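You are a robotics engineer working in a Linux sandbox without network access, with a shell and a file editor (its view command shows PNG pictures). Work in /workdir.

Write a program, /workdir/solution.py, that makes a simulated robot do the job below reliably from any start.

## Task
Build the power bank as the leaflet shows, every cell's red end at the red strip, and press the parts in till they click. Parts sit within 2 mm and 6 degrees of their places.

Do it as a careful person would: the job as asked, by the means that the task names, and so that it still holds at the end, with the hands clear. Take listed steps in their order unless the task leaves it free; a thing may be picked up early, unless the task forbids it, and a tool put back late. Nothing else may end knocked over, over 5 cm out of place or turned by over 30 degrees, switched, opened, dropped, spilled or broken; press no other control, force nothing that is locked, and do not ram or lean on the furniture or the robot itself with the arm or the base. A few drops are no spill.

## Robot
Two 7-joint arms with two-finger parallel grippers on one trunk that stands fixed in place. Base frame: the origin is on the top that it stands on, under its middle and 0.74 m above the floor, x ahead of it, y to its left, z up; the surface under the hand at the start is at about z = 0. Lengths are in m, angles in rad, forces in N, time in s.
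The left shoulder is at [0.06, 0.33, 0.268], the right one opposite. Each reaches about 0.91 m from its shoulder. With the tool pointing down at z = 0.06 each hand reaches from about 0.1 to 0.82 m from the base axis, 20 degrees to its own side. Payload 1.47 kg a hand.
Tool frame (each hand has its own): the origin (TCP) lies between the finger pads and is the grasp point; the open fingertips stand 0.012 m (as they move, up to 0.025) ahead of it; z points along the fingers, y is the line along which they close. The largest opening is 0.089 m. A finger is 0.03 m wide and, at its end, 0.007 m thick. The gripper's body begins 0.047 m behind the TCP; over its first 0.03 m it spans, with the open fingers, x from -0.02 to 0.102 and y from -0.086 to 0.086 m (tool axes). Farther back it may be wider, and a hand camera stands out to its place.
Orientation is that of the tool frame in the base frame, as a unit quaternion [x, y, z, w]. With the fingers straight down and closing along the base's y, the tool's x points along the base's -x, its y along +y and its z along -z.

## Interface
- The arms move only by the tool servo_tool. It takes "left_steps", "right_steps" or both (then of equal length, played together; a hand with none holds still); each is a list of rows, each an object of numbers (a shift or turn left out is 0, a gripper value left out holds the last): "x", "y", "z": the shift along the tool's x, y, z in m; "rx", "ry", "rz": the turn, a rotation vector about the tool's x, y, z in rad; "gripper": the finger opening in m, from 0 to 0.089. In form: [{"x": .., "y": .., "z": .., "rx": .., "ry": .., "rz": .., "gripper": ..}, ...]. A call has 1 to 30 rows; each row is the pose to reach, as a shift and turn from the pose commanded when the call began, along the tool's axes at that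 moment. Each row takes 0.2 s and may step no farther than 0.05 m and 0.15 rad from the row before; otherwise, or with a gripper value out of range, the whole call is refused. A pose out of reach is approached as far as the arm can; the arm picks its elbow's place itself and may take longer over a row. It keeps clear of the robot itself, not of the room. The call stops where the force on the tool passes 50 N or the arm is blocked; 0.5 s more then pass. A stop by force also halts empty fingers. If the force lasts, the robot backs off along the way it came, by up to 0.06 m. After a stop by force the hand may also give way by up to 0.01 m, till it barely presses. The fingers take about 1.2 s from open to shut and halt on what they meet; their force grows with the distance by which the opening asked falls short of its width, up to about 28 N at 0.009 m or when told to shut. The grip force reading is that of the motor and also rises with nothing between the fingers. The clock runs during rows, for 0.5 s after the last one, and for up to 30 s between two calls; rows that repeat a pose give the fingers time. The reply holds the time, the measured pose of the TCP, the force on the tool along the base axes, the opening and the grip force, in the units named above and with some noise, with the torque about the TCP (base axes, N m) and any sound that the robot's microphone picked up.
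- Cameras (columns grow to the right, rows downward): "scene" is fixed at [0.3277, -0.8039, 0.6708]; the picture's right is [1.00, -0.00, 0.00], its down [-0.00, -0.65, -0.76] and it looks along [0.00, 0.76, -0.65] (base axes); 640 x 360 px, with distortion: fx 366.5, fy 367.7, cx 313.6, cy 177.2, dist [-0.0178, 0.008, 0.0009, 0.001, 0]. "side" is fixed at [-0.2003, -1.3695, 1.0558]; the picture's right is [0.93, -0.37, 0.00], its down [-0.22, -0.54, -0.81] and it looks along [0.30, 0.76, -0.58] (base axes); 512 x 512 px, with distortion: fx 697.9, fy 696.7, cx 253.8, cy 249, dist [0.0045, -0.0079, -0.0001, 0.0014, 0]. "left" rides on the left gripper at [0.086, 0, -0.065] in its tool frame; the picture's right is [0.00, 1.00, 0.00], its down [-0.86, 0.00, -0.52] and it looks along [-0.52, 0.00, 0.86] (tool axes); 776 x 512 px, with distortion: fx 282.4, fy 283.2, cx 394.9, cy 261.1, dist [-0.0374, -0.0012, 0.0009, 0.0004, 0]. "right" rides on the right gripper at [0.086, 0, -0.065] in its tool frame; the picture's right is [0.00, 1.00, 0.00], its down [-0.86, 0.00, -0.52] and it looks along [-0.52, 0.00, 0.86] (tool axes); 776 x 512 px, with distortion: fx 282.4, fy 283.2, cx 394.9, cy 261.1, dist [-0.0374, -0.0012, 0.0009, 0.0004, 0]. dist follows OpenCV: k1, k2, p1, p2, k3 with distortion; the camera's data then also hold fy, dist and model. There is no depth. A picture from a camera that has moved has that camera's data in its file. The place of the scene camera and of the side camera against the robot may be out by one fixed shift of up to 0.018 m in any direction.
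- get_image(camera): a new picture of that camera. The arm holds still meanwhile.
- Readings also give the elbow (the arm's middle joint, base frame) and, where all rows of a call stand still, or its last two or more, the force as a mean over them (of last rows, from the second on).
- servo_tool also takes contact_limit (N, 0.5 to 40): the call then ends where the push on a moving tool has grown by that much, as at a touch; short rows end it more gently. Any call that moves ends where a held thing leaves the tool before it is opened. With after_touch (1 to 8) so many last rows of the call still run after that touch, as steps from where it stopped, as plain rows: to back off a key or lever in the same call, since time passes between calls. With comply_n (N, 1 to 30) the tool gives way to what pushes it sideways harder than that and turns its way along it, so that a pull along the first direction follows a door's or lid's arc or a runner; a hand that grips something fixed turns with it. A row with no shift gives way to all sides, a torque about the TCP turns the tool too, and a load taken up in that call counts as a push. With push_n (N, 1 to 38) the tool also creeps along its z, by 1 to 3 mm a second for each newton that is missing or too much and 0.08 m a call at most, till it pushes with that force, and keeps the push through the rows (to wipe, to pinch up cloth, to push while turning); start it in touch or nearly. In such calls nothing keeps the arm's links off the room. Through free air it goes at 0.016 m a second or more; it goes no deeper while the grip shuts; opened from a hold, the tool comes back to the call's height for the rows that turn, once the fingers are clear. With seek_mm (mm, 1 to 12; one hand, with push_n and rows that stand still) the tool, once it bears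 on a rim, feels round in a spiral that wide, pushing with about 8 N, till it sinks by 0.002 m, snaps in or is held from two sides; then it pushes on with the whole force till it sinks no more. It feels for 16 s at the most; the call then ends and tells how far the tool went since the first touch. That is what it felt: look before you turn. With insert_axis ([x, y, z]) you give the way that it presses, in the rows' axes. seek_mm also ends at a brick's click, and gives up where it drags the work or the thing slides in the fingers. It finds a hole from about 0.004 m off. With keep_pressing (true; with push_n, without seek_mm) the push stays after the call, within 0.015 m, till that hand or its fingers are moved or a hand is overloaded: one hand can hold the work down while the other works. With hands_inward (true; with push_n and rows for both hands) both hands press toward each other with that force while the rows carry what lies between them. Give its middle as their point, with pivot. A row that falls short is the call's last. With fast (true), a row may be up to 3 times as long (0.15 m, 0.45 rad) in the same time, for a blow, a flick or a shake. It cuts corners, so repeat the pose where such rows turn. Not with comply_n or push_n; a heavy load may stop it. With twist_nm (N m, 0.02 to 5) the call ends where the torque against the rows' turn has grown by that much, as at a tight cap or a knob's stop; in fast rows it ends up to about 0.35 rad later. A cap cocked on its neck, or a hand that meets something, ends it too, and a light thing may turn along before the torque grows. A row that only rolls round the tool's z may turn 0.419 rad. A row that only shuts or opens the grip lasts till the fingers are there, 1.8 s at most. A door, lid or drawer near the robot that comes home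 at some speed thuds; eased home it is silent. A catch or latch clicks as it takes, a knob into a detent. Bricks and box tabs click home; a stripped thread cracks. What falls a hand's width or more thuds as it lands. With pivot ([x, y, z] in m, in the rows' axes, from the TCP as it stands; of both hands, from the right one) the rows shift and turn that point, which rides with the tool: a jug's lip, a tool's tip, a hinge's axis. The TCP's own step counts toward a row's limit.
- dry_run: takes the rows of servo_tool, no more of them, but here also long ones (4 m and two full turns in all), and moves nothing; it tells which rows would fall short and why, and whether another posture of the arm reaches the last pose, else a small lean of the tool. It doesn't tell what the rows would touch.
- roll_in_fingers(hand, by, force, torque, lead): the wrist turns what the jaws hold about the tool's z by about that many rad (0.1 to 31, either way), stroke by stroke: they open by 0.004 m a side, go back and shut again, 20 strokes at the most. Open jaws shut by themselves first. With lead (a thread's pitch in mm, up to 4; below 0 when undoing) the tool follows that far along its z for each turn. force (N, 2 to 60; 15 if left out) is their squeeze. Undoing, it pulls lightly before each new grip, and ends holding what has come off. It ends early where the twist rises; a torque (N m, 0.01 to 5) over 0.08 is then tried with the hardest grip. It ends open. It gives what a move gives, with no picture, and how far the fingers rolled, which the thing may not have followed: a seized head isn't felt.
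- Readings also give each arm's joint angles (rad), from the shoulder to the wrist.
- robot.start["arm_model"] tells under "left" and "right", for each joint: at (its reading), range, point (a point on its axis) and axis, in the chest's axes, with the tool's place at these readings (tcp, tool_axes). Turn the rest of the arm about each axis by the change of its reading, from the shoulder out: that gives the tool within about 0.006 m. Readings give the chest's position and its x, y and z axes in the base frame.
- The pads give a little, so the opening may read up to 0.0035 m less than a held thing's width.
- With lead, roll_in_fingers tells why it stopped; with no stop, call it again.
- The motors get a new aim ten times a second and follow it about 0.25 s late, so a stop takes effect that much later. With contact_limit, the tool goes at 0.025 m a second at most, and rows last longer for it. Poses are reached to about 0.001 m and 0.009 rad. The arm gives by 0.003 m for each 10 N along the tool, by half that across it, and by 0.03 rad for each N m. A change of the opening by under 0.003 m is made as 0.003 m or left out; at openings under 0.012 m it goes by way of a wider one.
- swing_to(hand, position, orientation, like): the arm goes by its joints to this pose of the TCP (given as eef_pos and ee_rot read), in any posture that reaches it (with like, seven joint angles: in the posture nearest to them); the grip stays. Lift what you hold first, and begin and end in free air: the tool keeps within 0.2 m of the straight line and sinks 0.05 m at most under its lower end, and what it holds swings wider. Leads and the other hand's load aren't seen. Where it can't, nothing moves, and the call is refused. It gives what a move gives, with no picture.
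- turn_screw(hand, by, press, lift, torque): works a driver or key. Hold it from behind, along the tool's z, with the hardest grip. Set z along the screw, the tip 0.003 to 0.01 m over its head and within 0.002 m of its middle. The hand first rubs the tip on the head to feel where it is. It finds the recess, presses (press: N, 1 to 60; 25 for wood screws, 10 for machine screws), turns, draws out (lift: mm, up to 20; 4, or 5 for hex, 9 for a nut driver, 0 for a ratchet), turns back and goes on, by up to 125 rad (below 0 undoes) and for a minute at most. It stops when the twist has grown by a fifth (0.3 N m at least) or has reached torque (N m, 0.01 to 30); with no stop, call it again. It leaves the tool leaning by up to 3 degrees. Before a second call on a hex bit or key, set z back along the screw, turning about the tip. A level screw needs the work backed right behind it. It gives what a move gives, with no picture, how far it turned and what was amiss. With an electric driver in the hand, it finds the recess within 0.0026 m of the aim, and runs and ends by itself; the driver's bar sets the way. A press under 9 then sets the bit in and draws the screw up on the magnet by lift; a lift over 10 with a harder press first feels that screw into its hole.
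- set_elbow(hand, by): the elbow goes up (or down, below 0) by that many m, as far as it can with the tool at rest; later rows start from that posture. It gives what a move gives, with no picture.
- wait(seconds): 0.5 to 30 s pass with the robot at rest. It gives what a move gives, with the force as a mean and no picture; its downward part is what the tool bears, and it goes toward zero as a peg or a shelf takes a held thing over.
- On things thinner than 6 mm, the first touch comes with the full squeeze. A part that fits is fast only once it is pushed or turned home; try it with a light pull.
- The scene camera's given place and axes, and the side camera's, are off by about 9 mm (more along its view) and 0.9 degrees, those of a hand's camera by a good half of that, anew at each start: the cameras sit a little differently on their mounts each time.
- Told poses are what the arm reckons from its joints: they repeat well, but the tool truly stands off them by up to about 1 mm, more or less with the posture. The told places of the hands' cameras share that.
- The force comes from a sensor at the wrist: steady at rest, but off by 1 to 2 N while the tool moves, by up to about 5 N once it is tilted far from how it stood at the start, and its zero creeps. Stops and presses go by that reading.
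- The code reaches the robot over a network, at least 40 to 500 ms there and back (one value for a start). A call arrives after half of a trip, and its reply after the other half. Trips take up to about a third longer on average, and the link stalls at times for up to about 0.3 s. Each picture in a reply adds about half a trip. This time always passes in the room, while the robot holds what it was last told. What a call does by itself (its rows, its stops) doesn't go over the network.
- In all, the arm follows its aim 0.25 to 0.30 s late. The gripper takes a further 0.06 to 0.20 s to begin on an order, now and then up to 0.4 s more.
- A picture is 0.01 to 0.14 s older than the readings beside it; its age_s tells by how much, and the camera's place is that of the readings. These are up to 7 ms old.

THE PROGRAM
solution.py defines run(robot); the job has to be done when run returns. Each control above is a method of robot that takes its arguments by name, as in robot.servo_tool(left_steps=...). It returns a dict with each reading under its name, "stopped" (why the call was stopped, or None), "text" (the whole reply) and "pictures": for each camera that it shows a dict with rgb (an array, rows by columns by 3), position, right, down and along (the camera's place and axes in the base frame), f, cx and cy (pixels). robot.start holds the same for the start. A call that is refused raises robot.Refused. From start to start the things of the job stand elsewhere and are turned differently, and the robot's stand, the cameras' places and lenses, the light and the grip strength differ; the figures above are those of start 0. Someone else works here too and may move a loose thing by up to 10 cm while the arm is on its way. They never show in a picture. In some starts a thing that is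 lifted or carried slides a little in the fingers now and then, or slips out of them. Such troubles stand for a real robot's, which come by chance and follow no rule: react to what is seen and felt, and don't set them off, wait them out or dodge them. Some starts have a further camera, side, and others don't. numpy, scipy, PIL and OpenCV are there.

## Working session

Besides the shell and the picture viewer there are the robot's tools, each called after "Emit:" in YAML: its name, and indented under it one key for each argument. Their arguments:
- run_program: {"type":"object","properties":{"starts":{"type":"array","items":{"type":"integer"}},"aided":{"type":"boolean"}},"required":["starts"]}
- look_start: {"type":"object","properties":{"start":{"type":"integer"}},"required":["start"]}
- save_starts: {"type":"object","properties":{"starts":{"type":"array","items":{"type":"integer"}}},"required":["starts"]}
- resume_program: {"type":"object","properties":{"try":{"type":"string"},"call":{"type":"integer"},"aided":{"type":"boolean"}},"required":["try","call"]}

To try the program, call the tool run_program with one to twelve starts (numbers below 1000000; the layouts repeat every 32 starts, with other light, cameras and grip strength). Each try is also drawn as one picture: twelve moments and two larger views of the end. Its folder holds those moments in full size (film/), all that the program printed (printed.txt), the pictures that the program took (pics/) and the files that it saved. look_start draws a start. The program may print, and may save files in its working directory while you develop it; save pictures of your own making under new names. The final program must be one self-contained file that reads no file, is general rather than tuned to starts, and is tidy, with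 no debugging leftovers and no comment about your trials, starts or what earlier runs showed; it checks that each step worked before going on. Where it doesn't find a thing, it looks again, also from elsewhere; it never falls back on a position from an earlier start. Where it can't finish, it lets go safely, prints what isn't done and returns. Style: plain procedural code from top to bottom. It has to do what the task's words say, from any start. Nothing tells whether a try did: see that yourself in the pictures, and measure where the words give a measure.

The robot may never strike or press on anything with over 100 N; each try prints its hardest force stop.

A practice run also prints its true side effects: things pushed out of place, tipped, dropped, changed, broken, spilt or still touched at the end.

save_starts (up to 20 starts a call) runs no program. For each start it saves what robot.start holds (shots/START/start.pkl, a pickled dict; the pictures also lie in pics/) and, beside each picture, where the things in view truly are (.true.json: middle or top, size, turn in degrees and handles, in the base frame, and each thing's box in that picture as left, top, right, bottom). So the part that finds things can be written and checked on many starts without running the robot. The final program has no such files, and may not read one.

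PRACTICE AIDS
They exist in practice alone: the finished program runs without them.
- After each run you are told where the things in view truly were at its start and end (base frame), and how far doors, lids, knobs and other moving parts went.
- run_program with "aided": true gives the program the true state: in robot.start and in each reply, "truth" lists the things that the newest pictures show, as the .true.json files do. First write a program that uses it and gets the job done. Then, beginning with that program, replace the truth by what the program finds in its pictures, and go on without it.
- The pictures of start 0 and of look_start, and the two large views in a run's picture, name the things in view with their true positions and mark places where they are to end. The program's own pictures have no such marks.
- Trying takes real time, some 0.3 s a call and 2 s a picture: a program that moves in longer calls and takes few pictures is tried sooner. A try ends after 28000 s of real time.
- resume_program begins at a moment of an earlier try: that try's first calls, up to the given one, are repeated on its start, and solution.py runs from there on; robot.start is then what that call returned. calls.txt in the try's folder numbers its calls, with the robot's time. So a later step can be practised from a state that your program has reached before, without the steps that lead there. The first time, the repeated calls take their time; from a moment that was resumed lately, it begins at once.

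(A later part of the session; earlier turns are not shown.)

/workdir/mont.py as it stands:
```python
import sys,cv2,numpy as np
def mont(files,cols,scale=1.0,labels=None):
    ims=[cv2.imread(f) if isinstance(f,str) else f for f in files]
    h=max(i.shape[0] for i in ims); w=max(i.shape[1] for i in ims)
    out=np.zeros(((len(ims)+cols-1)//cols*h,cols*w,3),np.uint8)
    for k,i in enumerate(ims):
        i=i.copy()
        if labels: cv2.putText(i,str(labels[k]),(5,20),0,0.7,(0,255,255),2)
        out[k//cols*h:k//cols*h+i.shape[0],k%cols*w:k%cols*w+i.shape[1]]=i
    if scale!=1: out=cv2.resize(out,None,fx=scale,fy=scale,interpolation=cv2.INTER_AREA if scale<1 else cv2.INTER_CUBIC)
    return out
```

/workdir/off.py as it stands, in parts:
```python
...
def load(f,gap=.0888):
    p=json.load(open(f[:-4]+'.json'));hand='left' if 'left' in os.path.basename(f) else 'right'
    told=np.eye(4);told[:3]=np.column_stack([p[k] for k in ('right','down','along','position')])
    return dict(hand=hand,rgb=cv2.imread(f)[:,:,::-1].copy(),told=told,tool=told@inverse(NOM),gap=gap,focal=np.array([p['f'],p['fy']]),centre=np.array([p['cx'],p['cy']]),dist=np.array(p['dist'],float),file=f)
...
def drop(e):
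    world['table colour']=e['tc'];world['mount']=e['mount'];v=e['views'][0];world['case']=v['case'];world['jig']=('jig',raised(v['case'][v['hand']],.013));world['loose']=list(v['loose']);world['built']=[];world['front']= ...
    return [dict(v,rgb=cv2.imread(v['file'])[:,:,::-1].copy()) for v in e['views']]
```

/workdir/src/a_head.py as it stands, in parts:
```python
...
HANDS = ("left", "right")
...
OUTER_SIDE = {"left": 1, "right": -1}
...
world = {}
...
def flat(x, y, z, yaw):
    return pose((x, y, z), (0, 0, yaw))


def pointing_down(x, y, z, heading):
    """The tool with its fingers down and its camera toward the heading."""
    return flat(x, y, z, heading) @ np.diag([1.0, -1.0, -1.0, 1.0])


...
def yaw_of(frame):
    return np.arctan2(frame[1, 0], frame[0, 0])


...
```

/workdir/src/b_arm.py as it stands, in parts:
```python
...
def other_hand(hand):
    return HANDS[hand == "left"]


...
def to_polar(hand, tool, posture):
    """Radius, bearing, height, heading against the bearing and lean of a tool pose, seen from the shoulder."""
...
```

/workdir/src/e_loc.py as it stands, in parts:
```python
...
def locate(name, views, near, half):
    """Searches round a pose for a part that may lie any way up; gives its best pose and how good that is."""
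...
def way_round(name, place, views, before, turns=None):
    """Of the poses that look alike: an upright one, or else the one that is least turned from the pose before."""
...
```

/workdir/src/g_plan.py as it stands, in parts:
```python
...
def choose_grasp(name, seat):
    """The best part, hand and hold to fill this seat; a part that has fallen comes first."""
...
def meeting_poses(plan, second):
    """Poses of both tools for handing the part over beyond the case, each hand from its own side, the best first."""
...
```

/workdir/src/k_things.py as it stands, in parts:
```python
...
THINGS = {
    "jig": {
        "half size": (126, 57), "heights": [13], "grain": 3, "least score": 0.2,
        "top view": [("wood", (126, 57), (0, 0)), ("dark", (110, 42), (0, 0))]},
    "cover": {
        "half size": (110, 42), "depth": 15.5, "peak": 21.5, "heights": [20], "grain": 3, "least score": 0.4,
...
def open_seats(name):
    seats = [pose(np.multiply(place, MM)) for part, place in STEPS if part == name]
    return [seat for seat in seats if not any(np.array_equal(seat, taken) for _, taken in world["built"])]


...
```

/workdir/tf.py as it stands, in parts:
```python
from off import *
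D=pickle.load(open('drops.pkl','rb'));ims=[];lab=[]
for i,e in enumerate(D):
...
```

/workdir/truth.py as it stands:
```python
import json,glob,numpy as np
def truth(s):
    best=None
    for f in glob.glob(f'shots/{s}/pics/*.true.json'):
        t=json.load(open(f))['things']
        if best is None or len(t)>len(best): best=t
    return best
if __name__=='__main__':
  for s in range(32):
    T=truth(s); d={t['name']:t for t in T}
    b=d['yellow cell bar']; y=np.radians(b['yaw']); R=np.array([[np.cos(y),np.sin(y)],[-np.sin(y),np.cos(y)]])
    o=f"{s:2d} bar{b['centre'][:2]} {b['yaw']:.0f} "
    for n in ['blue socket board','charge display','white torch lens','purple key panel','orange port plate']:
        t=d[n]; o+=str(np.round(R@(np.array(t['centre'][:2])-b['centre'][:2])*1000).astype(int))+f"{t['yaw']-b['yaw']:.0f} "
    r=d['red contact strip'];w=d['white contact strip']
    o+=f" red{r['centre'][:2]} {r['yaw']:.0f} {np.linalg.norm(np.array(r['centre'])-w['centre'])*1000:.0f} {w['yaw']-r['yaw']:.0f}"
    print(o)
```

```bash
cd /workdir && export OMP_NUM_THREADS=1 && cat > tp.py <<'EOF'
from off import *
def note(*a): pass
D=pickle.load(open('drops.pkl','rb'))
CACHE='located.pkl'
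L=pickle.load(open(CACHE,'rb')) if os.path.exists(CACHE) else {}
world['holds']={}
sel=sys.argv[1].replace('_',' ').split(',') if len(sys.argv)>1 else None
for i,e in enumerate(D):
    name=e['name']
    if sel and name not in sel and str(i) not in sel: continue
    V=drop(e)
    near=flat(*e['at'],yaw_of(world['jig'][1]))
    if i not in L:
        P,s=locate(name,V,near,.16);L[i]=(P,s);pickle.dump(L,open(CACHE,'wb'))
    P,s=L[i]
    P=way_round(name,P,V,near)
    world.update(located=(name,P),unmeasured=THINGS[name].get('alike')==8,refused=[],posture={h:0 for h in HANDS},aim={h:pointing_down(.35,.2*OUTER_SIDE[h],.2,0) for h in HANDS})
    world['loose'].append(world['located'])
    t=time.time();plan=choose_grasp(name,open_seats(name)[0]);dt=time.time()-t
    txt='%d %s s%.2f %s tilt %.0f '%(i,name,s,P[:3,3]*1000,np.degrees(np.arccos(P[2,2])))
    if plan is None: print(txt,'NO PLAN');continue
    h=plan['hold'];txt+='| %s cost %.1f w%.0f gz %.1f p%d direct %d %.1fs'%(plan['hand'],plan['cost'],h['width']*1000,h['grasp'][2,2],plan['posture'],plan['direct'],dt)
    if plan['part'] is not world['located']: txt+=' OTHER'
    if h['grasp'][2,2]>-.8:
        c,sec=h['second'];M=meeting_poses(plan,sec);txt+=' | 2nd cost %.1f w%.0f meets %d'%(c,sec['width']*1000,len(M))
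        if M: txt+=' '+' '.join(str(np.round(to_polar(hh,tt,0),2).tolist()) for hh,tt in zip((plan['hand'],other_hand(plan['hand'])),M[0]))
    print(txt,flush=True)
EOF
timeout 570 python3 tp.py
```

```text
0 red strip s0.79 [398.4 167.   21.5] tilt 2 | left cost 0.9 w4 gz -1.0 p0 direct 1 0.0s
1 white strip s0.93 [ 299.9 -100.6   27.5] tilt 90 | right cost 13.0 w17 gz -0.0 p0 direct 0 0.1s | 2nd cost 0.0 w4 meets 15 [0.53, 0.64, 0.1, -0.64, 0.63, -0.47] [0.48, -0.71, 0.1, -2.43, -0.59, -0.51]
2 board s0.59 [ 298.2 -206.4   33.8] tilt 25 | right cost 11.5 w39 gz -1.0 p0 direct 0 0.1s
3 display s0.86 [ 286.3 -291.7    5. ] tilt 179 | left cost 17.4 w18 gz 1.0 p0 direct 0 2.1s | 2nd cost 4.5 w18 meets 10 [0.46, -0.73, 0.17, 1.51, -1.17, -1.04] [0.48, 0.69, 0.14, 1.67, 1.21, -1.0]
4 lens s0.76 [ 269.9 -340.2   24.5] tilt 0 | right cost 11.0 w20 gz -1.0 p1 direct 0 0.0s
5 key s0.76 [ 379.4 -256.9   20.3] tilt 0 | right cost 11.5 w20 gz -1.0 p0 direct 0 0.0s
6 cell s0.89 [286.6 -22.   37.5] tilt 14 | right cost 5.9 w65 gz -1.0 p0 direct 1 0.7s
7 cell s0.89 [287.  -22.   36.9] tilt 14 | right cost 6.7 w65 gz -1.0 p0 direct 1 0.7s
8 bar s0.97 [ 315.1 -321.6   11.6] tilt 3 | right cost 3.2 w18 gz -1.0 p0 direct 1 0.0s
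9 cover s0.90 [ 396.2 -287.5   33.1] tilt 21 | right cost 0.7 w16 gz -1.0 p0 direct 1 0.0s
10 red strip s0.82 [425.1 -76.    4.4] tilt 90 | right cost 11.5 w17 gz 0.0 p0 direct 0 0.1s | 2nd cost 0.0 w4 meets 15 [0.53, 0.63, 0.1, -0.63, 0.63, -0.47] [0.48, -0.71, 0.1, -2.43, -0.6, -0.51]
11 white strip s0.82 [397.   80.5  20.9] tilt 11 | left cost 6.8 w4 gz -1.0 p0 direct 0 0.0s
12 board s0.64 [ 319.7 -315.6   29.9] tilt 7 | right cost 16.1 w28 gz -1.0 p0 direct 0 0.1s
13 display s0.76 [ 281.6 -557.3    4.6] tilt 180 | right cost 18.0 w28 gz 1.0 p0 direct 0 0.1s | 2nd cost 7.0 w18 meets 10 [0.47, 0.71, 0.14, -0.71, 1.19, -1.02] [0.47, -0.7, 0.14, -0.87, -1.2, -1.01]
14 plate s0.94 [ 323.2 -294.7   30.7] tilt 89 | right cost 23.6 w19 gz -0.0 p0 direct 0 0.6s | 2nd cost 3.5 w3 meets 15 [0.5, 0.67, 0.1, -0.67, 0.62, -0.49] [0.46, -0.74, 0.1, -2.4, -0.58, -0.53]
15 lens s0.77 [ 290.5 -387.7    4. ] tilt 90 | right cost 14.0 w20 gz 0.0 p1 direct 0 0.6s | 2nd cost 0.0 w4 meets 18 [0.47, 0.7, 0.11, -2.27, 0.6, -0.5] [0.48, -0.71, 0.13, 0.71, -0.6, -0.51]
16 key s0.92 [ 280.9 -490.     6.9] tilt 90 | right cost 31.5 w20 gz 0.0 p0 direct 0 0.6s | 2nd cost 0.0 w4 meets 12 [0.47, 0.7, 0.11, -2.27, 0.6, -0.5] [0.48, -0.71, 0.13, 0.71, -0.6, -0.51]
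17 cell s0.85 [ 293.3 -122.    34.3] tilt 22 | right cost 7.8 w18 gz -1.0 p0 direct 0 0.8s
18 cell s0.86 [321.4 -72.4   9.3] tilt 0 | right cost 1.2 w65 gz -1.0 p0 direct 1 0.1s
19 bar s0.93 [ 367.1 -345.7   20.8] tilt 12 | right cost 10.8 w18 gz -1.0 p0 direct 0 0.0s
20 cover s0.93 [ 374.3 -483.3   27.7] tilt 11 | right cost 0.9 w16 gz -1.0 p0 direct 1 0.0s
21 red strip s0.80 [438.2 210.9   4.1] tilt 90 | left cost 11.3 w17 gz 0.0 p0 direct 0 0.0s | 2nd cost 0.0 w4 meets 16 [0.43, -0.81, 0.1, -2.33, -0.54, -0.57] [0.48, 0.71, 0.1, -0.71, 0.59, -0.51]
22 white strip s0.76 [422.8  72.9   6.5] tilt 90 | left cost 11.4 w17 gz -0.0 p0 direct 0 0.1s | 2nd cost 0.0 w4 meets 15 [0.53, -0.64, 0.1, 0.64, -0.63, -0.47] [0.48, 0.71, 0.1, 2.43, 0.59, -0.51]
23 board s0.71 [ 288.1 -216.5   14. ] tilt 0 | right cost 0.6 w39 gz -1.0 p0 direct 1 0.0s
24 display s0.69 [ 306.6 -199.     7.1] tilt 8 | right cost 6.4 w18 gz -1.0 p0 direct 0 0.1s
25 plate s0.96 [ 433.6 -135.     1. ] tilt 90 | right cost 12.1 w58 gz 0.0 p0 direct 0 0.7s | 2nd cost 1.0 w3 meets 8 [0.47, 0.7, 0.11, -2.27, 0.6, -0.51] [0.47, -0.71, 0.13, -2.43, -0.59, -0.51]
26 lens s0.74 [ 397.7 -200.3    2. ] tilt 90 | left cost 12.6 w20 gz 0.0 p0 direct 0 0.0s | 2nd cost 0.0 w4 meets 8 [0.47, -0.7, 0.11, 2.27, -0.6, -0.51] [0.47, 0.71, 0.13, 2.43, 0.59, -0.51]
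27 key s0.84 [ 231.8 -414.4   24.2] tilt 2 | right cost 11.4 w20 gz -1.0 p1 direct 0 0.0s
28 cell s0.86 [321.7  73.5  25.2] tilt 1 | left cost 16.1 w65 gz -1.0 p0 direct 1 0.4s
29 cell s0.88 [320.4  73.1  24.4] tilt 1 | left cost 17.6 w65 gz -1.0 p0 direct 1 0.5s
30 bar s0.97 [321.   -0.4  38.2] tilt 0 | right cost 0.8 w18 gz -1.0 p0 direct 1 0.0s
31 cover s0.89 [314.5 -18.1  42. ] tilt 5 | right cost 0.8 w16 gz -1.0 p0 direct 1 0.0s
32 red strip s0.80 [ 369.1 -174.4   35.1] tilt 4 | right cost 11.8 w4 gz -1.0 p0 direct 0 0.1s
33 white strip s0.74 [348.4 -94.5  43.7] tilt 16 | right cost 6.7 w4 gz -1.0 p0 direct 0 0.0s
34 board s0.68 [ 313.  -307.7   32.4] tilt 18 | right cost 12.6 w28 gz -1.0 p0 direct 0 0.1s
35 display s0.74 [ 342.7 -310.    31.4] tilt 82 | left cost 18.9 w8 gz 0.0 p0 direct 0 0.6s | 2nd cost 4.4 w28 meets 8 [0.46, -0.74, 0.13, -2.41, -0.58, -0.53] [0.47, 0.7, 0.11, -2.27, 0.6, -0.51]
36 plate s0.88 [ 350.4 -413.5   22.8] tilt 1 | right cost 0.5 w3 gz -1.0 p0 direct 1 0.0s
37 lens s0.64 [ 316.2 -272.1   35.3] tilt 0 | right cost 15.6 w20 gz -1.0 p0 direct 0 0.0s
38 key s0.91 [ 280.3 -602.3   24. ] tilt 0 | right cost 9.9 w20 gz -1.0 p0 direct 0 0.0s
39 cell s0.84 [257.9  -2.4  12.6] tilt 1 | right cost 0.8 w65 gz -1.0 p0 direct 1 0.1s
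40 cell s0.87 [ 319.8 -124.6   33.5] tilt 19 | right cost 9.7 w18 gz -0.9 p0 direct 0 0.7s
41 bar s0.93 [ 341.5 -192.3   42.4] tilt 46  NO PLAN
42 cover s0.91 [ 411.4 -397.5   33.6] tilt 12 | right cost 0.8 w16 gz -1.0 p0 direct 1 0.0s
43 red strip s0.95 [ 386.7 -129.1    4.2] tilt 90 | right cost 11.4 w17 gz -0.0 p0 direct 0 0.1s | 2nd cost 0.0 w4 meets 15 [0.53, 0.64, 0.1, -0.64, 0.63, -0.47] [0.48, -0.71, 0.1, -2.43, -0.59, -0.51]
44 white strip s0.76 [ 304.2 -179.1   45.3] tilt 3 | right cost 0.7 w4 gz -1.0 p0 direct 1 0.0s
45 board s0.75 [ 298.2 -379.5    9.1] tilt 0 | right cost 0.7 w39 gz -1.0 p0 direct 1 0.0s
46 display s0.75 [ 309.8 -373.9   18.9] tilt 1 | right cost 0.8 w28 gz -1.0 p0 direct 1 0.0s
47 plate s0.97 [ 364.  -400.     1.6] tilt 90 | right cost 12.1 w58 gz 0.0 p0 direct 0 0.0s | 2nd cost 1.0 w3 meets 8 [0.47, 0.7, 0.11, -2.27, 0.6, -0.51] [0.48, -0.71, 0.13, -2.43, -0.59, -0.51]
48 lens s0.93 [ 247.8 -538.8   12. ] tilt 79 | right cost 12.8 w20 gz -0.0 p0 direct 0 0.6s | 2nd cost 0.0 w4 meets 8 [0.47, 0.7, 0.11, -2.27, 0.6, -0.5] [0.48, -0.71, 0.13, -2.43, -0.6, -0.51]
49 key s0.94 [ 340.2 -498.2    5.9] tilt 90 | right cost 32.1 w20 gz -0.0 p0 direct 0 0.6s | 2nd cost 0.0 w4 meets 8 [0.47, 0.7, 0.11, -2.27, 0.6, -0.5] [0.48, -0.71, 0.13, -2.43, -0.6, -0.51]
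50 cell s0.83 [378.7 -32.5  12.6] tilt 2 | right cost 0.7 w65 gz -1.0 p0 direct 1 0.1s
51 cell s0.85 [ 307.2 -124.3   33. ] tilt 19 | right cost 7.8 w18 gz -1.0 p0 direct 0 0.5s
52 bar s0.97 [ 343.7 -270.9   32.1] tilt 3 | right cost 7.0 w18 gz -1.0 p0 direct 1 0.0s
53 cover s0.86 [ 394.2 -271.    30.5] tilt 23 | right cost 0.6 w16 gz -1.0 p0 direct 1 0.0s
54 red strip s0.84 [ 423.5 -212.8    0.5] tilt 90 | right cost 11.2 w17 gz 0.0 p0 direct 0 0.0s | 2nd cost 0.0 w4 meets 15 [0.53, 0.64, 0.1, -0.64, 0.63, -0.47] [0.48, -0.71, 0.1, -2.43, -0.59, -0.51]
55 white strip s0.81 [ 302.4 -182.5   46. ] tilt 2 | right cost 0.7 w4 gz -1.0 p0 direct 1 0.0s
56 board s0.71 [ 289.6 -395.1   12. ] tilt 0 | right cost 0.8 w39 gz -1.0 p0 direct 1 0.0s
57 display s0.84 [ 181.8 -542.2   15.5] tilt 15 | right cost 9.2 w18 gz -1.0 p0 direct 0 0.0s
58 plate s0.93 [ 344.7 -421.6    5.9] tilt 90 | right cost 26.4 w19 gz -0.0 p0 direct 0 0.0s | 2nd cost 3.5 w3 meets 15 [0.5, 0.67, 0.1, -0.67, 0.62, -0.49] [0.46, -0.74, 0.1, -2.4, -0.58, -0.53]
59 lens s0.72 [ 252.2 -439.3   23.8] tilt 1 | right cost 11.5 w20 gz -1.0 p1 direct 0 0.0s
60 key s0.88 [ 244.  -515.8    7.2] tilt 90 | right cost 14.5 w20 gz -0.0 p0 direct 0 0.0s | 2nd cost 0.0 w4 meets 8 [0.47, 0.7, 0.11, -2.27, 0.6, -0.5] [0.48, -0.71, 0.13, -2.43, -0.6, -0.51]
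61 cell s0.84 [ 222.8 -157.1    8.5] tilt 1 | right cost 0.9 w65 gz -1.0 p0 direct 1 0.1s
62 cell s0.84 [318.2 -38.3   9.3] tilt 0 | right cost 1.2 w65 gz -1.0 p0 direct 1 0.1s
63 bar s0.96 [ 278.1 -471.    14.1] tilt 4 | right cost 8.5 w18 gz -1.0 p0 direct 1 0.0s
64 cover s0.92 [ 335.2 -243.2   43. ] tilt 7 | right cost 0.7 w16 gz -1.0 p0 direct 1 0.0s
```

Emit:
run_program:
  starts: [7,16,17,0]
  aided: true

```text
start 7: the program ran to its end; ended at 1141 s after 744 calls; force stops 0; side effects: none; picture: runs/028_start7/film.png
truly, at the start (base frame, m): red contact strip middle [0.476, 0.271, 0.013], turned -90.0 degrees; white contact strip middle [0.436, 0.271, 0.013], turned -90.0 degrees; orange port plate middle [0.281, -0.428, 0.014], turned -98.0 degrees; white torch lens middle [0.288, -0.323, 0.014], turned -98.0 degrees; purple key panel middle [0.281, -0.374, 0.014], turned -98.0 degrees; green round cell middle [0.212, 0.328, 0.009], turned 63.0 degrees; green round cell middle [0.222, 0.299, 0.011], turned -98.0 degrees; green round cell middle [0.334, 0.295, 0.016], turned -109.0 degrees; green round cell middle [0.397, 0.253, 0.013], turned -172.0 degrees; green round cell middle [0.318, 0.253, 0.014], turned 90.0 degrees; green round cell middle [0.292, 0.173, 0.015], turned -116.0 degrees; green round cell middle [0.203, 0.197, 0.009], turned 123.0 degrees; green round cell middle [0.228, 0.065, 0.009], turned -59.0 degrees; blue socket board middle [0.303, -0.219, 0.02], turned -98.0 degrees; charge display middle [0.295, -0.273, 0.014], turned -98.0 degrees; yellow cell bar middle [0.352, -0.327, 0.016], turned -98.0 degrees
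truly, at the end (base frame, m): red contact strip middle [0.356, -0.002, 0.024], turned -90.0 degrees; white contact strip middle [0.285, -0.002, 0.024], turned -90.0 degrees; orange port plate middle [0.32, -0.125, 0.025], turned -90.0 degrees; white torch lens middle [0.282, -0.106, 0.025], turned -90.0 degrees; purple key panel middle [0.358, -0.106, 0.025], turned -90.0 degrees; green round cell middle [0.32, -0.055, 0.024], turned 90.0 degrees; green round cell middle [0.32, -0.034, 0.024], turned -90.0 degrees; green round cell middle [0.32, 0.052, 0.024], turned -90.0 degrees; green round cell middle [0.32, 0.03, 0.024], turned -90.0 degrees; green round cell middle [0.32, 0.009, 0.024], turned -90.0 degrees; green round cell middle [0.32, 0.073, 0.024], turned -90.0 degrees; green round cell middle [0.32, -0.012, 0.024], turned -90.0 degrees; green round cell middle [0.32, -0.077, 0.024], turned -90.0 degrees; blue socket board middle [0.32, -0.106, 0.02], turned -90.0 degrees; charge display middle [0.32, -0.104, 0.028], turned -90.0 degrees; yellow cell bar middle [0.32, -0.001, 0.035], turned -90.0 degrees

start 16: the program ran to its end; ended at 796 s after 435 calls; force stops 0; side effects: none; picture: runs/028_start16/film.png
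truly, at the start (base frame, m): red contact strip middle [0.485, 0.237, 0.013], turned -83.0 degrees; white contact strip middle [0.445, 0.232, 0.013], turned -83.0 degrees; orange port plate middle [0.212, -0.51, 0.014], turned -95.0 degrees; white torch lens middle [0.214, -0.405, 0.014], turned -95.0 degrees; purple key panel middle [0.21, -0.457, 0.014], turned -95.0 degrees; green round cell middle [0.331, 0.425, 0.009], turned -125.0 degrees; green round cell middle [0.317, 0.302, 0.014], turned 97.0 degrees; green round cell middle [0.078, 0.162, 0.009], turned 161.0 degrees; green round cell middle [0.312, 0.254, 0.016], turned 123.0 degrees; green round cell middle [0.33, 0.2, 0.014], turned 97.0 degrees; green round cell middle [0.176, 0.109, 0.009], turned -109.0 degrees; green round cell middle [0.244, -0.01, 0.009], turned 176.0 degrees; green round cell middle [0.185, -0.003, 0.009], turned -135.0 degrees; blue socket board middle [0.223, -0.3, 0.02], turned -95.0 degrees; charge display middle [0.219, -0.355, 0.014], turned -95.0 degrees; yellow cell bar middle [0.277, -0.405, 0.016], turned -95.0 degrees
truly, at the end (base frame, m): red contact strip middle [0.355, -0.102, 0.024], turned -90.0 degrees; white contact strip middle [0.285, -0.102, 0.024], turned -90.0 degrees; orange port plate middle [0.212, -0.51, 0.014], turned -95.0 degrees; white torch lens middle [0.214, -0.405, 0.014], turned -95.0 degrees; purple key panel middle [0.21, -0.457, 0.014], turned -95.0 degrees; green round cell middle [0.331, 0.425, 0.009], turned -125.0 degrees; green round cell middle [0.317, 0.302, 0.014], turned 97.0 degrees; green round cell middle [0.078, 0.162, 0.009], turned 161.0 degrees; green round cell middle [0.312, 0.254, 0.016], turned 123.0 degrees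; green round cell middle [0.33, 0.2, 0.014], turned 97.0 degrees; green round cell middle [0.176, 0.109, 0.009], turned -109.0 degrees; green round cell middle [0.244, -0.01, 0.009], turned 176.0 degrees; green round cell middle [0.185, -0.003, 0.009], turned -135.0 degrees; blue socket board middle [0.32, -0.206, 0.021], turned -90.0 degrees; charge display middle [0.32, -0.204, 0.028], turned -90.0 degrees; yellow cell bar middle [0.277, -0.405, 0.016], turned -95.0 degrees
Not done: the plate and the steps after it.

start 17: the program ran to its end; ended at 1042 s after 688 calls; force stops 0; side effects: none; picture: runs/028_start17/film.png
truly, at the start (base frame, m): red contact strip middle [0.443, 0.08, 0.013], turned -90.0 degrees; white contact strip middle [0.403, 0.08, 0.013], turned -90.0 degrees; orange port plate middle [0.168, -0.657, 0.014], turned -98.0 degrees; white torch lens middle [0.175, -0.552, 0.014], turned -98.0 degrees; purple key panel middle [0.168, -0.604, 0.014], turned -98.0 degrees; green round cell middle [0.4, 0.309, 0.009], turned -61.0 degrees; green round cell middle [0.254, 0.241, 0.011], turned 30.0 degrees; green round cell middle [0.353, 0.165, 0.013], turned 14.0 degrees; green round cell middle [0.285, 0.097, 0.014], turned -90.0 degrees; green round cell middle [0.285, 0.063, 0.014], turned 90.0 degrees; green round cell middle [0.275, -0.003, 0.015], turned 108.0 degrees; green round cell middle [0.149, 0.065, 0.009], turned 26.0 degrees; green round cell middle [0.285, -0.039, 0.014], turned -90.0 degrees; blue socket board middle [0.19, -0.448, 0.02], turned -98.0 degrees; charge display middle [0.182, -0.503, 0.014], turned -98.0 degrees; yellow cell bar middle [0.239, -0.556, 0.016], turned -98.0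 degrees
truly, at the end (base frame, m): red contact strip middle [0.355, -0.202, 0.024], turned -90.0 degrees; white contact strip middle [0.285, -0.201, 0.024], turned -90.0 degrees; orange port plate middle [0.32, -0.325, 0.025], turned -90.0 degrees; white torch lens middle [0.283, -0.306, 0.025], turned -90.0 degrees; purple key panel middle [0.358, -0.306, 0.025], turned -90.0 degrees; green round cell middle [0.32, -0.255, 0.024], turned -90.0 degrees; green round cell middle [0.32, -0.234, 0.024], turned -90.0 degrees; green round cell middle [0.32, -0.212, 0.024], turned -90.0 degrees; green round cell middle [0.32, -0.191, 0.024], turned -90.0 degrees; green round cell middle [0.32, -0.17, 0.024], turned -90.0 degrees; green round cell middle [0.32, -0.148, 0.024], turned -90.0 degrees; green round cell middle [0.32, -0.127, 0.024], turned -90.0 degrees; blue socket board middle [0.32, -0.306, 0.021], turned -90.0 degrees; charge display middle [0.32, -0.304, 0.028], turned -90.0 degrees; yellow cell bar middle [0.32, -0.201, 0.035], turned -90.0 degrees; orange power bank lid middle [0.32, -0.22, 0.042], turned -90.0 degrees

start 0: the program ran to its end; ended at 1343 s after 738 calls; force stops 0; side effects: none; picture: runs/028_start0/film.png
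truly, at the start (base frame, m): red contact strip middle [0.443, 0.28, 0.013], turned -90.0 degrees; white contact strip middle [0.403, 0.28, 0.013], turned -90.0 degrees; orange port plate middle [0.27, -0.45, 0.014], turned -78.0 degrees; white torch lens middle [0.242, -0.349, 0.014], turned -78.0 degrees; purple key panel middle [0.253, -0.4, 0.014], turned -78.0 degrees; green round cell middle [0.161, 0.461, 0.009], turned 31.0 degrees; green round cell middle [0.171, 0.411, 0.009], turned 131.0 degrees; green round cell middle [0.336, 0.346, 0.013], turned -10.0 degrees; green round cell middle [0.364, 0.321, 0.013], turned 15.0 degrees; green round cell middle [0.285, 0.263, 0.014], turned 90.0 degrees; green round cell middle [0.285, 0.229, 0.014], turned -90.0 degrees; green round cell middle [0.285, 0.195, 0.014], turned 90.0 degrees; green round cell middle [0.275, 0.142, 0.013], turned -104.0 degrees; blue socket board middle [0.22, -0.246, 0.02], turned -78.0 degrees; charge display middle [0.232, -0.3, 0.014], turned -78.0 degrees; yellow cell bar middle [0.302, -0.331, 0.016], turned -78.0 degrees
truly, at the end (base frame, m): red contact strip middle [0.355, -0.002, 0.024], turned -90.0 degrees; white contact strip middle [0.285, -0.002, 0.024], turned -90.0 degrees; orange port plate middle [0.32, -0.125, 0.025], turned -90.0 degrees; white torch lens middle [0.282, -0.106, 0.025], turned -89.0 degrees; purple key panel middle [0.358, -0.106, 0.025], turned -90.0 degrees; green round cell middle [0.32, -0.055, 0.024], turned -90.0 degrees; green round cell middle [0.32, -0.077, 0.024], turned -90.0 degrees; green round cell middle [0.32, -0.013, 0.024], turned 90.0 degrees; green round cell middle [0.32, -0.034, 0.024], turned -90.0 degrees; green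 round cell middle [0.32, 0.009, 0.024], turned -90.0 degrees; green round cell middle [0.32, 0.03, 0.024], turned -90.0 degrees; green round cell middle [0.32, 0.052, 0.024], turned -90.0 degrees; green round cell middle [0.32, 0.073, 0.024], turned -90.0 degrees; blue socket board middle [0.32, -0.106, 0.021], turned -90.0 degrees; charge display middle [0.32, -0.104, 0.028], turned -90.0 degrees; yellow cell bar middle [0.32, -0.001, 0.035], turned -90.0 degrees
```

```bash
cd /workdir; cat runs/028_start16/notes.txt | cut -c1-220
```

```text
case right [19, 18, 18, 18, 13, 19, 18] [ 319.8 -119.2  -90. ]
case left [19, 18, 13, 16, 18, 19] [ 319.5 -120.9  -90. ]
plan red strip call 73 t117 left cost 22.5 w4 p0  [484. 238.  21.] r434 tw1.9 lean 0.00 0.00
  case 15 [ 0.1  0.3 -0.   0.1] view 22
plan red strip call 76 t149 left cost 22.4 w4 p0  [484. 238.  21.] r434 tw1.9 lean 0.00 0.00
  close 0.035 [484.5 235.7  19.2] 97 s1.00 true [ 1.2 -0.6  2.3] -0 tilt 0;
plan red strip call 83 t157 left cost 22.1 w4 p0  [484.5 235.7  19.2] r435 tw1.9 lean 0.00 0.00
  short [0.2 0.1 0.2] False
  case 12 [ 0.2 -0.   0.   0. ] view 25
  held [-0.1  0.2  0.7 -0.  -0.2  0. ] s1.00 op 4.1 true [-1.3  0.1  1.8] 0 tilt 1
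  in above 5.1 [ 0.  -1.3  9.9 -0.2] call 94
  wall [-0.1  0.7 10.5 -0.1] [-2.6 -0.6  0.8]
  in above 3.7 [ 0.4  0.6  8.5 -0.2] call 98
  in above 4.8 [-0.1 -1.3  9.6 -0.1] call 101
  wall [-0.4  0.7 10.4 -0.1] [-1.2 -0.4  0.3]
  in above 3.9 [-0.3  0.5  8.7 -0.2] call 105
  in above 9.6 [ 1.3 -2.1 14.4 -0.2] call 108
  in above 4.6 [-1.1 -2.   9.4 -0.2] call 111
  wall [-1.2  0.9  9.8 -0.2] [-2.1 -0.8  0.7]
  in above 3.6 [-0.9  0.9  8.4 -0.2] call 115
  in above 9.1 [ 3.7 -1.4 13.9 -0.2] call 118
  in above 7.9 [-2.7 -1.3 12.7  0.3] call 121
  wall [-2.6  0.9 12.9 -0.2] [-1.2 -0.4  0.7]
  in above 3.8 [-2.4  0.9  8.6  0.2] call 125
  case 12 [-0.4  0.3  0.  -0. ] view 26
  held [-0.3  0.  -0.9  0.   0.8  0.1] s0.96 op 4.1 true [-1.7  0.4  1.6] 0 tilt 2
  in above 3.1 [ 0.  -0.6  7.2  0.1] call 131
  wall [ 0.6  0.4  7.7 -0. ] [-0.8 -0.4  0.5]
  in above 0.7 [ 0.   0.2  4.8 -0. ] call 135
  press red strip True proud -0.5
  push 10 0 55.6
  after true [-0.3 -0.2  0.5] -0 tilt 0
plan white strip call 145 t256 left cost 20.9 w4 p0  [444. 236.  21.] r395 tw-1.2 lean 0.00 0.00
  case 12 [ 0.  -0.4  0.5  0. ] view 28
plan white strip call 152 t274 left cost 20.8 w4 p0  [444. 236.  21.] r395 tw-1.2 lean 0.00 0.00
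  close 0.035 [444.7 231.1  20.2] 97 s1.00 true [ 0.8 -0.4  1.3] -0 tilt 0;
plan white strip call 159 t283 left cost 20.2 w4 p0  [444.7 231.1  20.2] r397 tw-1.2 lean 0.00 0.00
  short [-0.4 -0.1  0. ] False
  case 12 [-0.  -0.   0.5 -0.1] view 31
  held [ 1.4 -0.1  0.8  0.   0.3  0. ] s0.96 op 4.1 true [-0.4  0.1  1.4] 0 tilt 0
  in above 7.2 [ 0.4  2.  12.4 -0.1] call 170
  wall [-0.3 -0.8 13.3 -0. ] [ 1.6 -0.7  1. ]
  in above 3.2 [ 0.6 -0.8  8.4 -0. ] call 174
  in above 5.1 [ 0.4  2.3 10.3 -0.1] call 177
  wall [-0.3 -0.7 11.3 -0.1] [ 1.2 -1.1  0.9]
  in above 2.9 [-0.  -0.8  8.1 -0.1] call 181
  in above 4.9 [ 1.5  2.2 10.1 -0.1] call 184
  wall [ 1.5 -0.9 10.7 -0.1] [ 2.4 -0.5  0.9]
  in above 2.7 [ 1.6 -0.8  7.9 -0.1] call 188
  press white strip True proud -0.3
  push 10 0 55.8
  after true [0.7 0.6 0.5] 0 tilt 0
plan board call 199 t346 right cost 21.6 w39 p-1  [ 225.5 -298.5   22.5] r168 tw1.3 lean 0.00 0.00
  case 12 [ 0.5 -0.4 -0.3  0. ] view 33
plan board call 207 t372 right cost 20.5 w39 p-1  [ 225.5 -298.5   22.5] r168 tw1.3 lean 0.00 0.00
  close 0.035 [ 223.1 -299.2   22.4] -95 s1.00 true [ 0.9 -0.1  1.9] 0 tilt 0;
plan board call 214 t378 right cost 20.4 w39 p-1  [ 223.1 -299.2   22.4] r166 tw1.3 lean 0.00 0.00
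  short [-0.4 -0.  -0.2] False
  case 12 [-0.1  0.1 -0.2  0. ] view 36
  held [ 0.  -0.3  0.6  0.  -0.1 -0. ] s1.00 op 39.3 true [1. 0. 1.] 0 tilt 0
  in above 1.1 [0.  0.2 1.6 0.1] call 225
  push 16 0 43.6
  push 24 0 43.3
  press board True proud 0.8
  push 14 0 49.1
  push 22 1 48.2
  after true [0.4 0.5 1.8] -0 tilt 0
plan display call 239 t416 right cost 21.1 w28 p-1  [ 221. -354.   18.] r163 tw1.7 lean 0.00 0.00
  close 0.035 [ 218.7 -354.2   18.3] -95 s0.97 true [ 0.8  0.4 -0.3] 0 tilt 0;
plan display call 246 t424 right cost 21.1 w28 p-1  [ 218.7 -354.2   18.3] r161 tw1.7 lean 0.00 0.00
  short [ 0.1  0.1 -0.2] False
  case 11 [-0.1  0.3 -0.1  0. ] view 40
  held [-0.   0.2  0.1  0.   0.1 -0.1] s0.59 op 28.1 true [0.8 0.  0.1] 0 tilt 1
  in above 0.9 [-0.2  0.5  1.4 -0. ] call 257
  push 16 1 53.5
plan plate call 260 t448 left cost 21.9 w3 p0  [ 42. 590.  23.] r261 tw-1.6 lean 0.00 0.00
  case 5 [ 0.4 -0.1  0.  -0.1] view 41
plan plate call 267 t470 left cost 22.0 w3 p0  [ 42. 590.  23.] r261 tw-1.6 lean 0.00 0.00
  close 0.035
  close 0.13
  located plate s0.55 [191.1 736.2  14.5] yaw -76 tilt 89 ('true', array([ 212., -510.,   14.]), -95.0, 0) view 44
plan plate None
plan plate call 318 t565 left cost 21.9 w3 p0  [ 40. 590.  23.] r261 tw-1.6 lean 0.00 0.00
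  close 0.035
  close 0.13
  located plate s0.55 [189.8 736.1  14.9] yaw 162 tilt 90 ('true', array([ 212., -510.,   14.]), -95.0, 0) view 58
plan plate None
plan plate call 366 t652 left cost 21.8 w3 p0  [124. 762.  23.] r437 tw-1.4 lean 0.00 0.00
  close 0.035
  close 0.13
  located plate s0.57 [100.3 605.3  31.7] yaw -91 tilt 40 ('true', array([ 212., -510.,   14.]), -95.0, 0) view 72
plan plate None
plan plate call 414 t743 left cost 21.9 w3 p0  [126. 594.  23.] r272 tw-1.3 lean 0.00 0.00
  close 0.035
  close 0.13
  located plate s0.57 [ 86.7 754.5   0.7] yaw -105 tilt 88 ('true', array([ 212., -510.,   14.]), -95.0, 0) view 86
plan plate None
```

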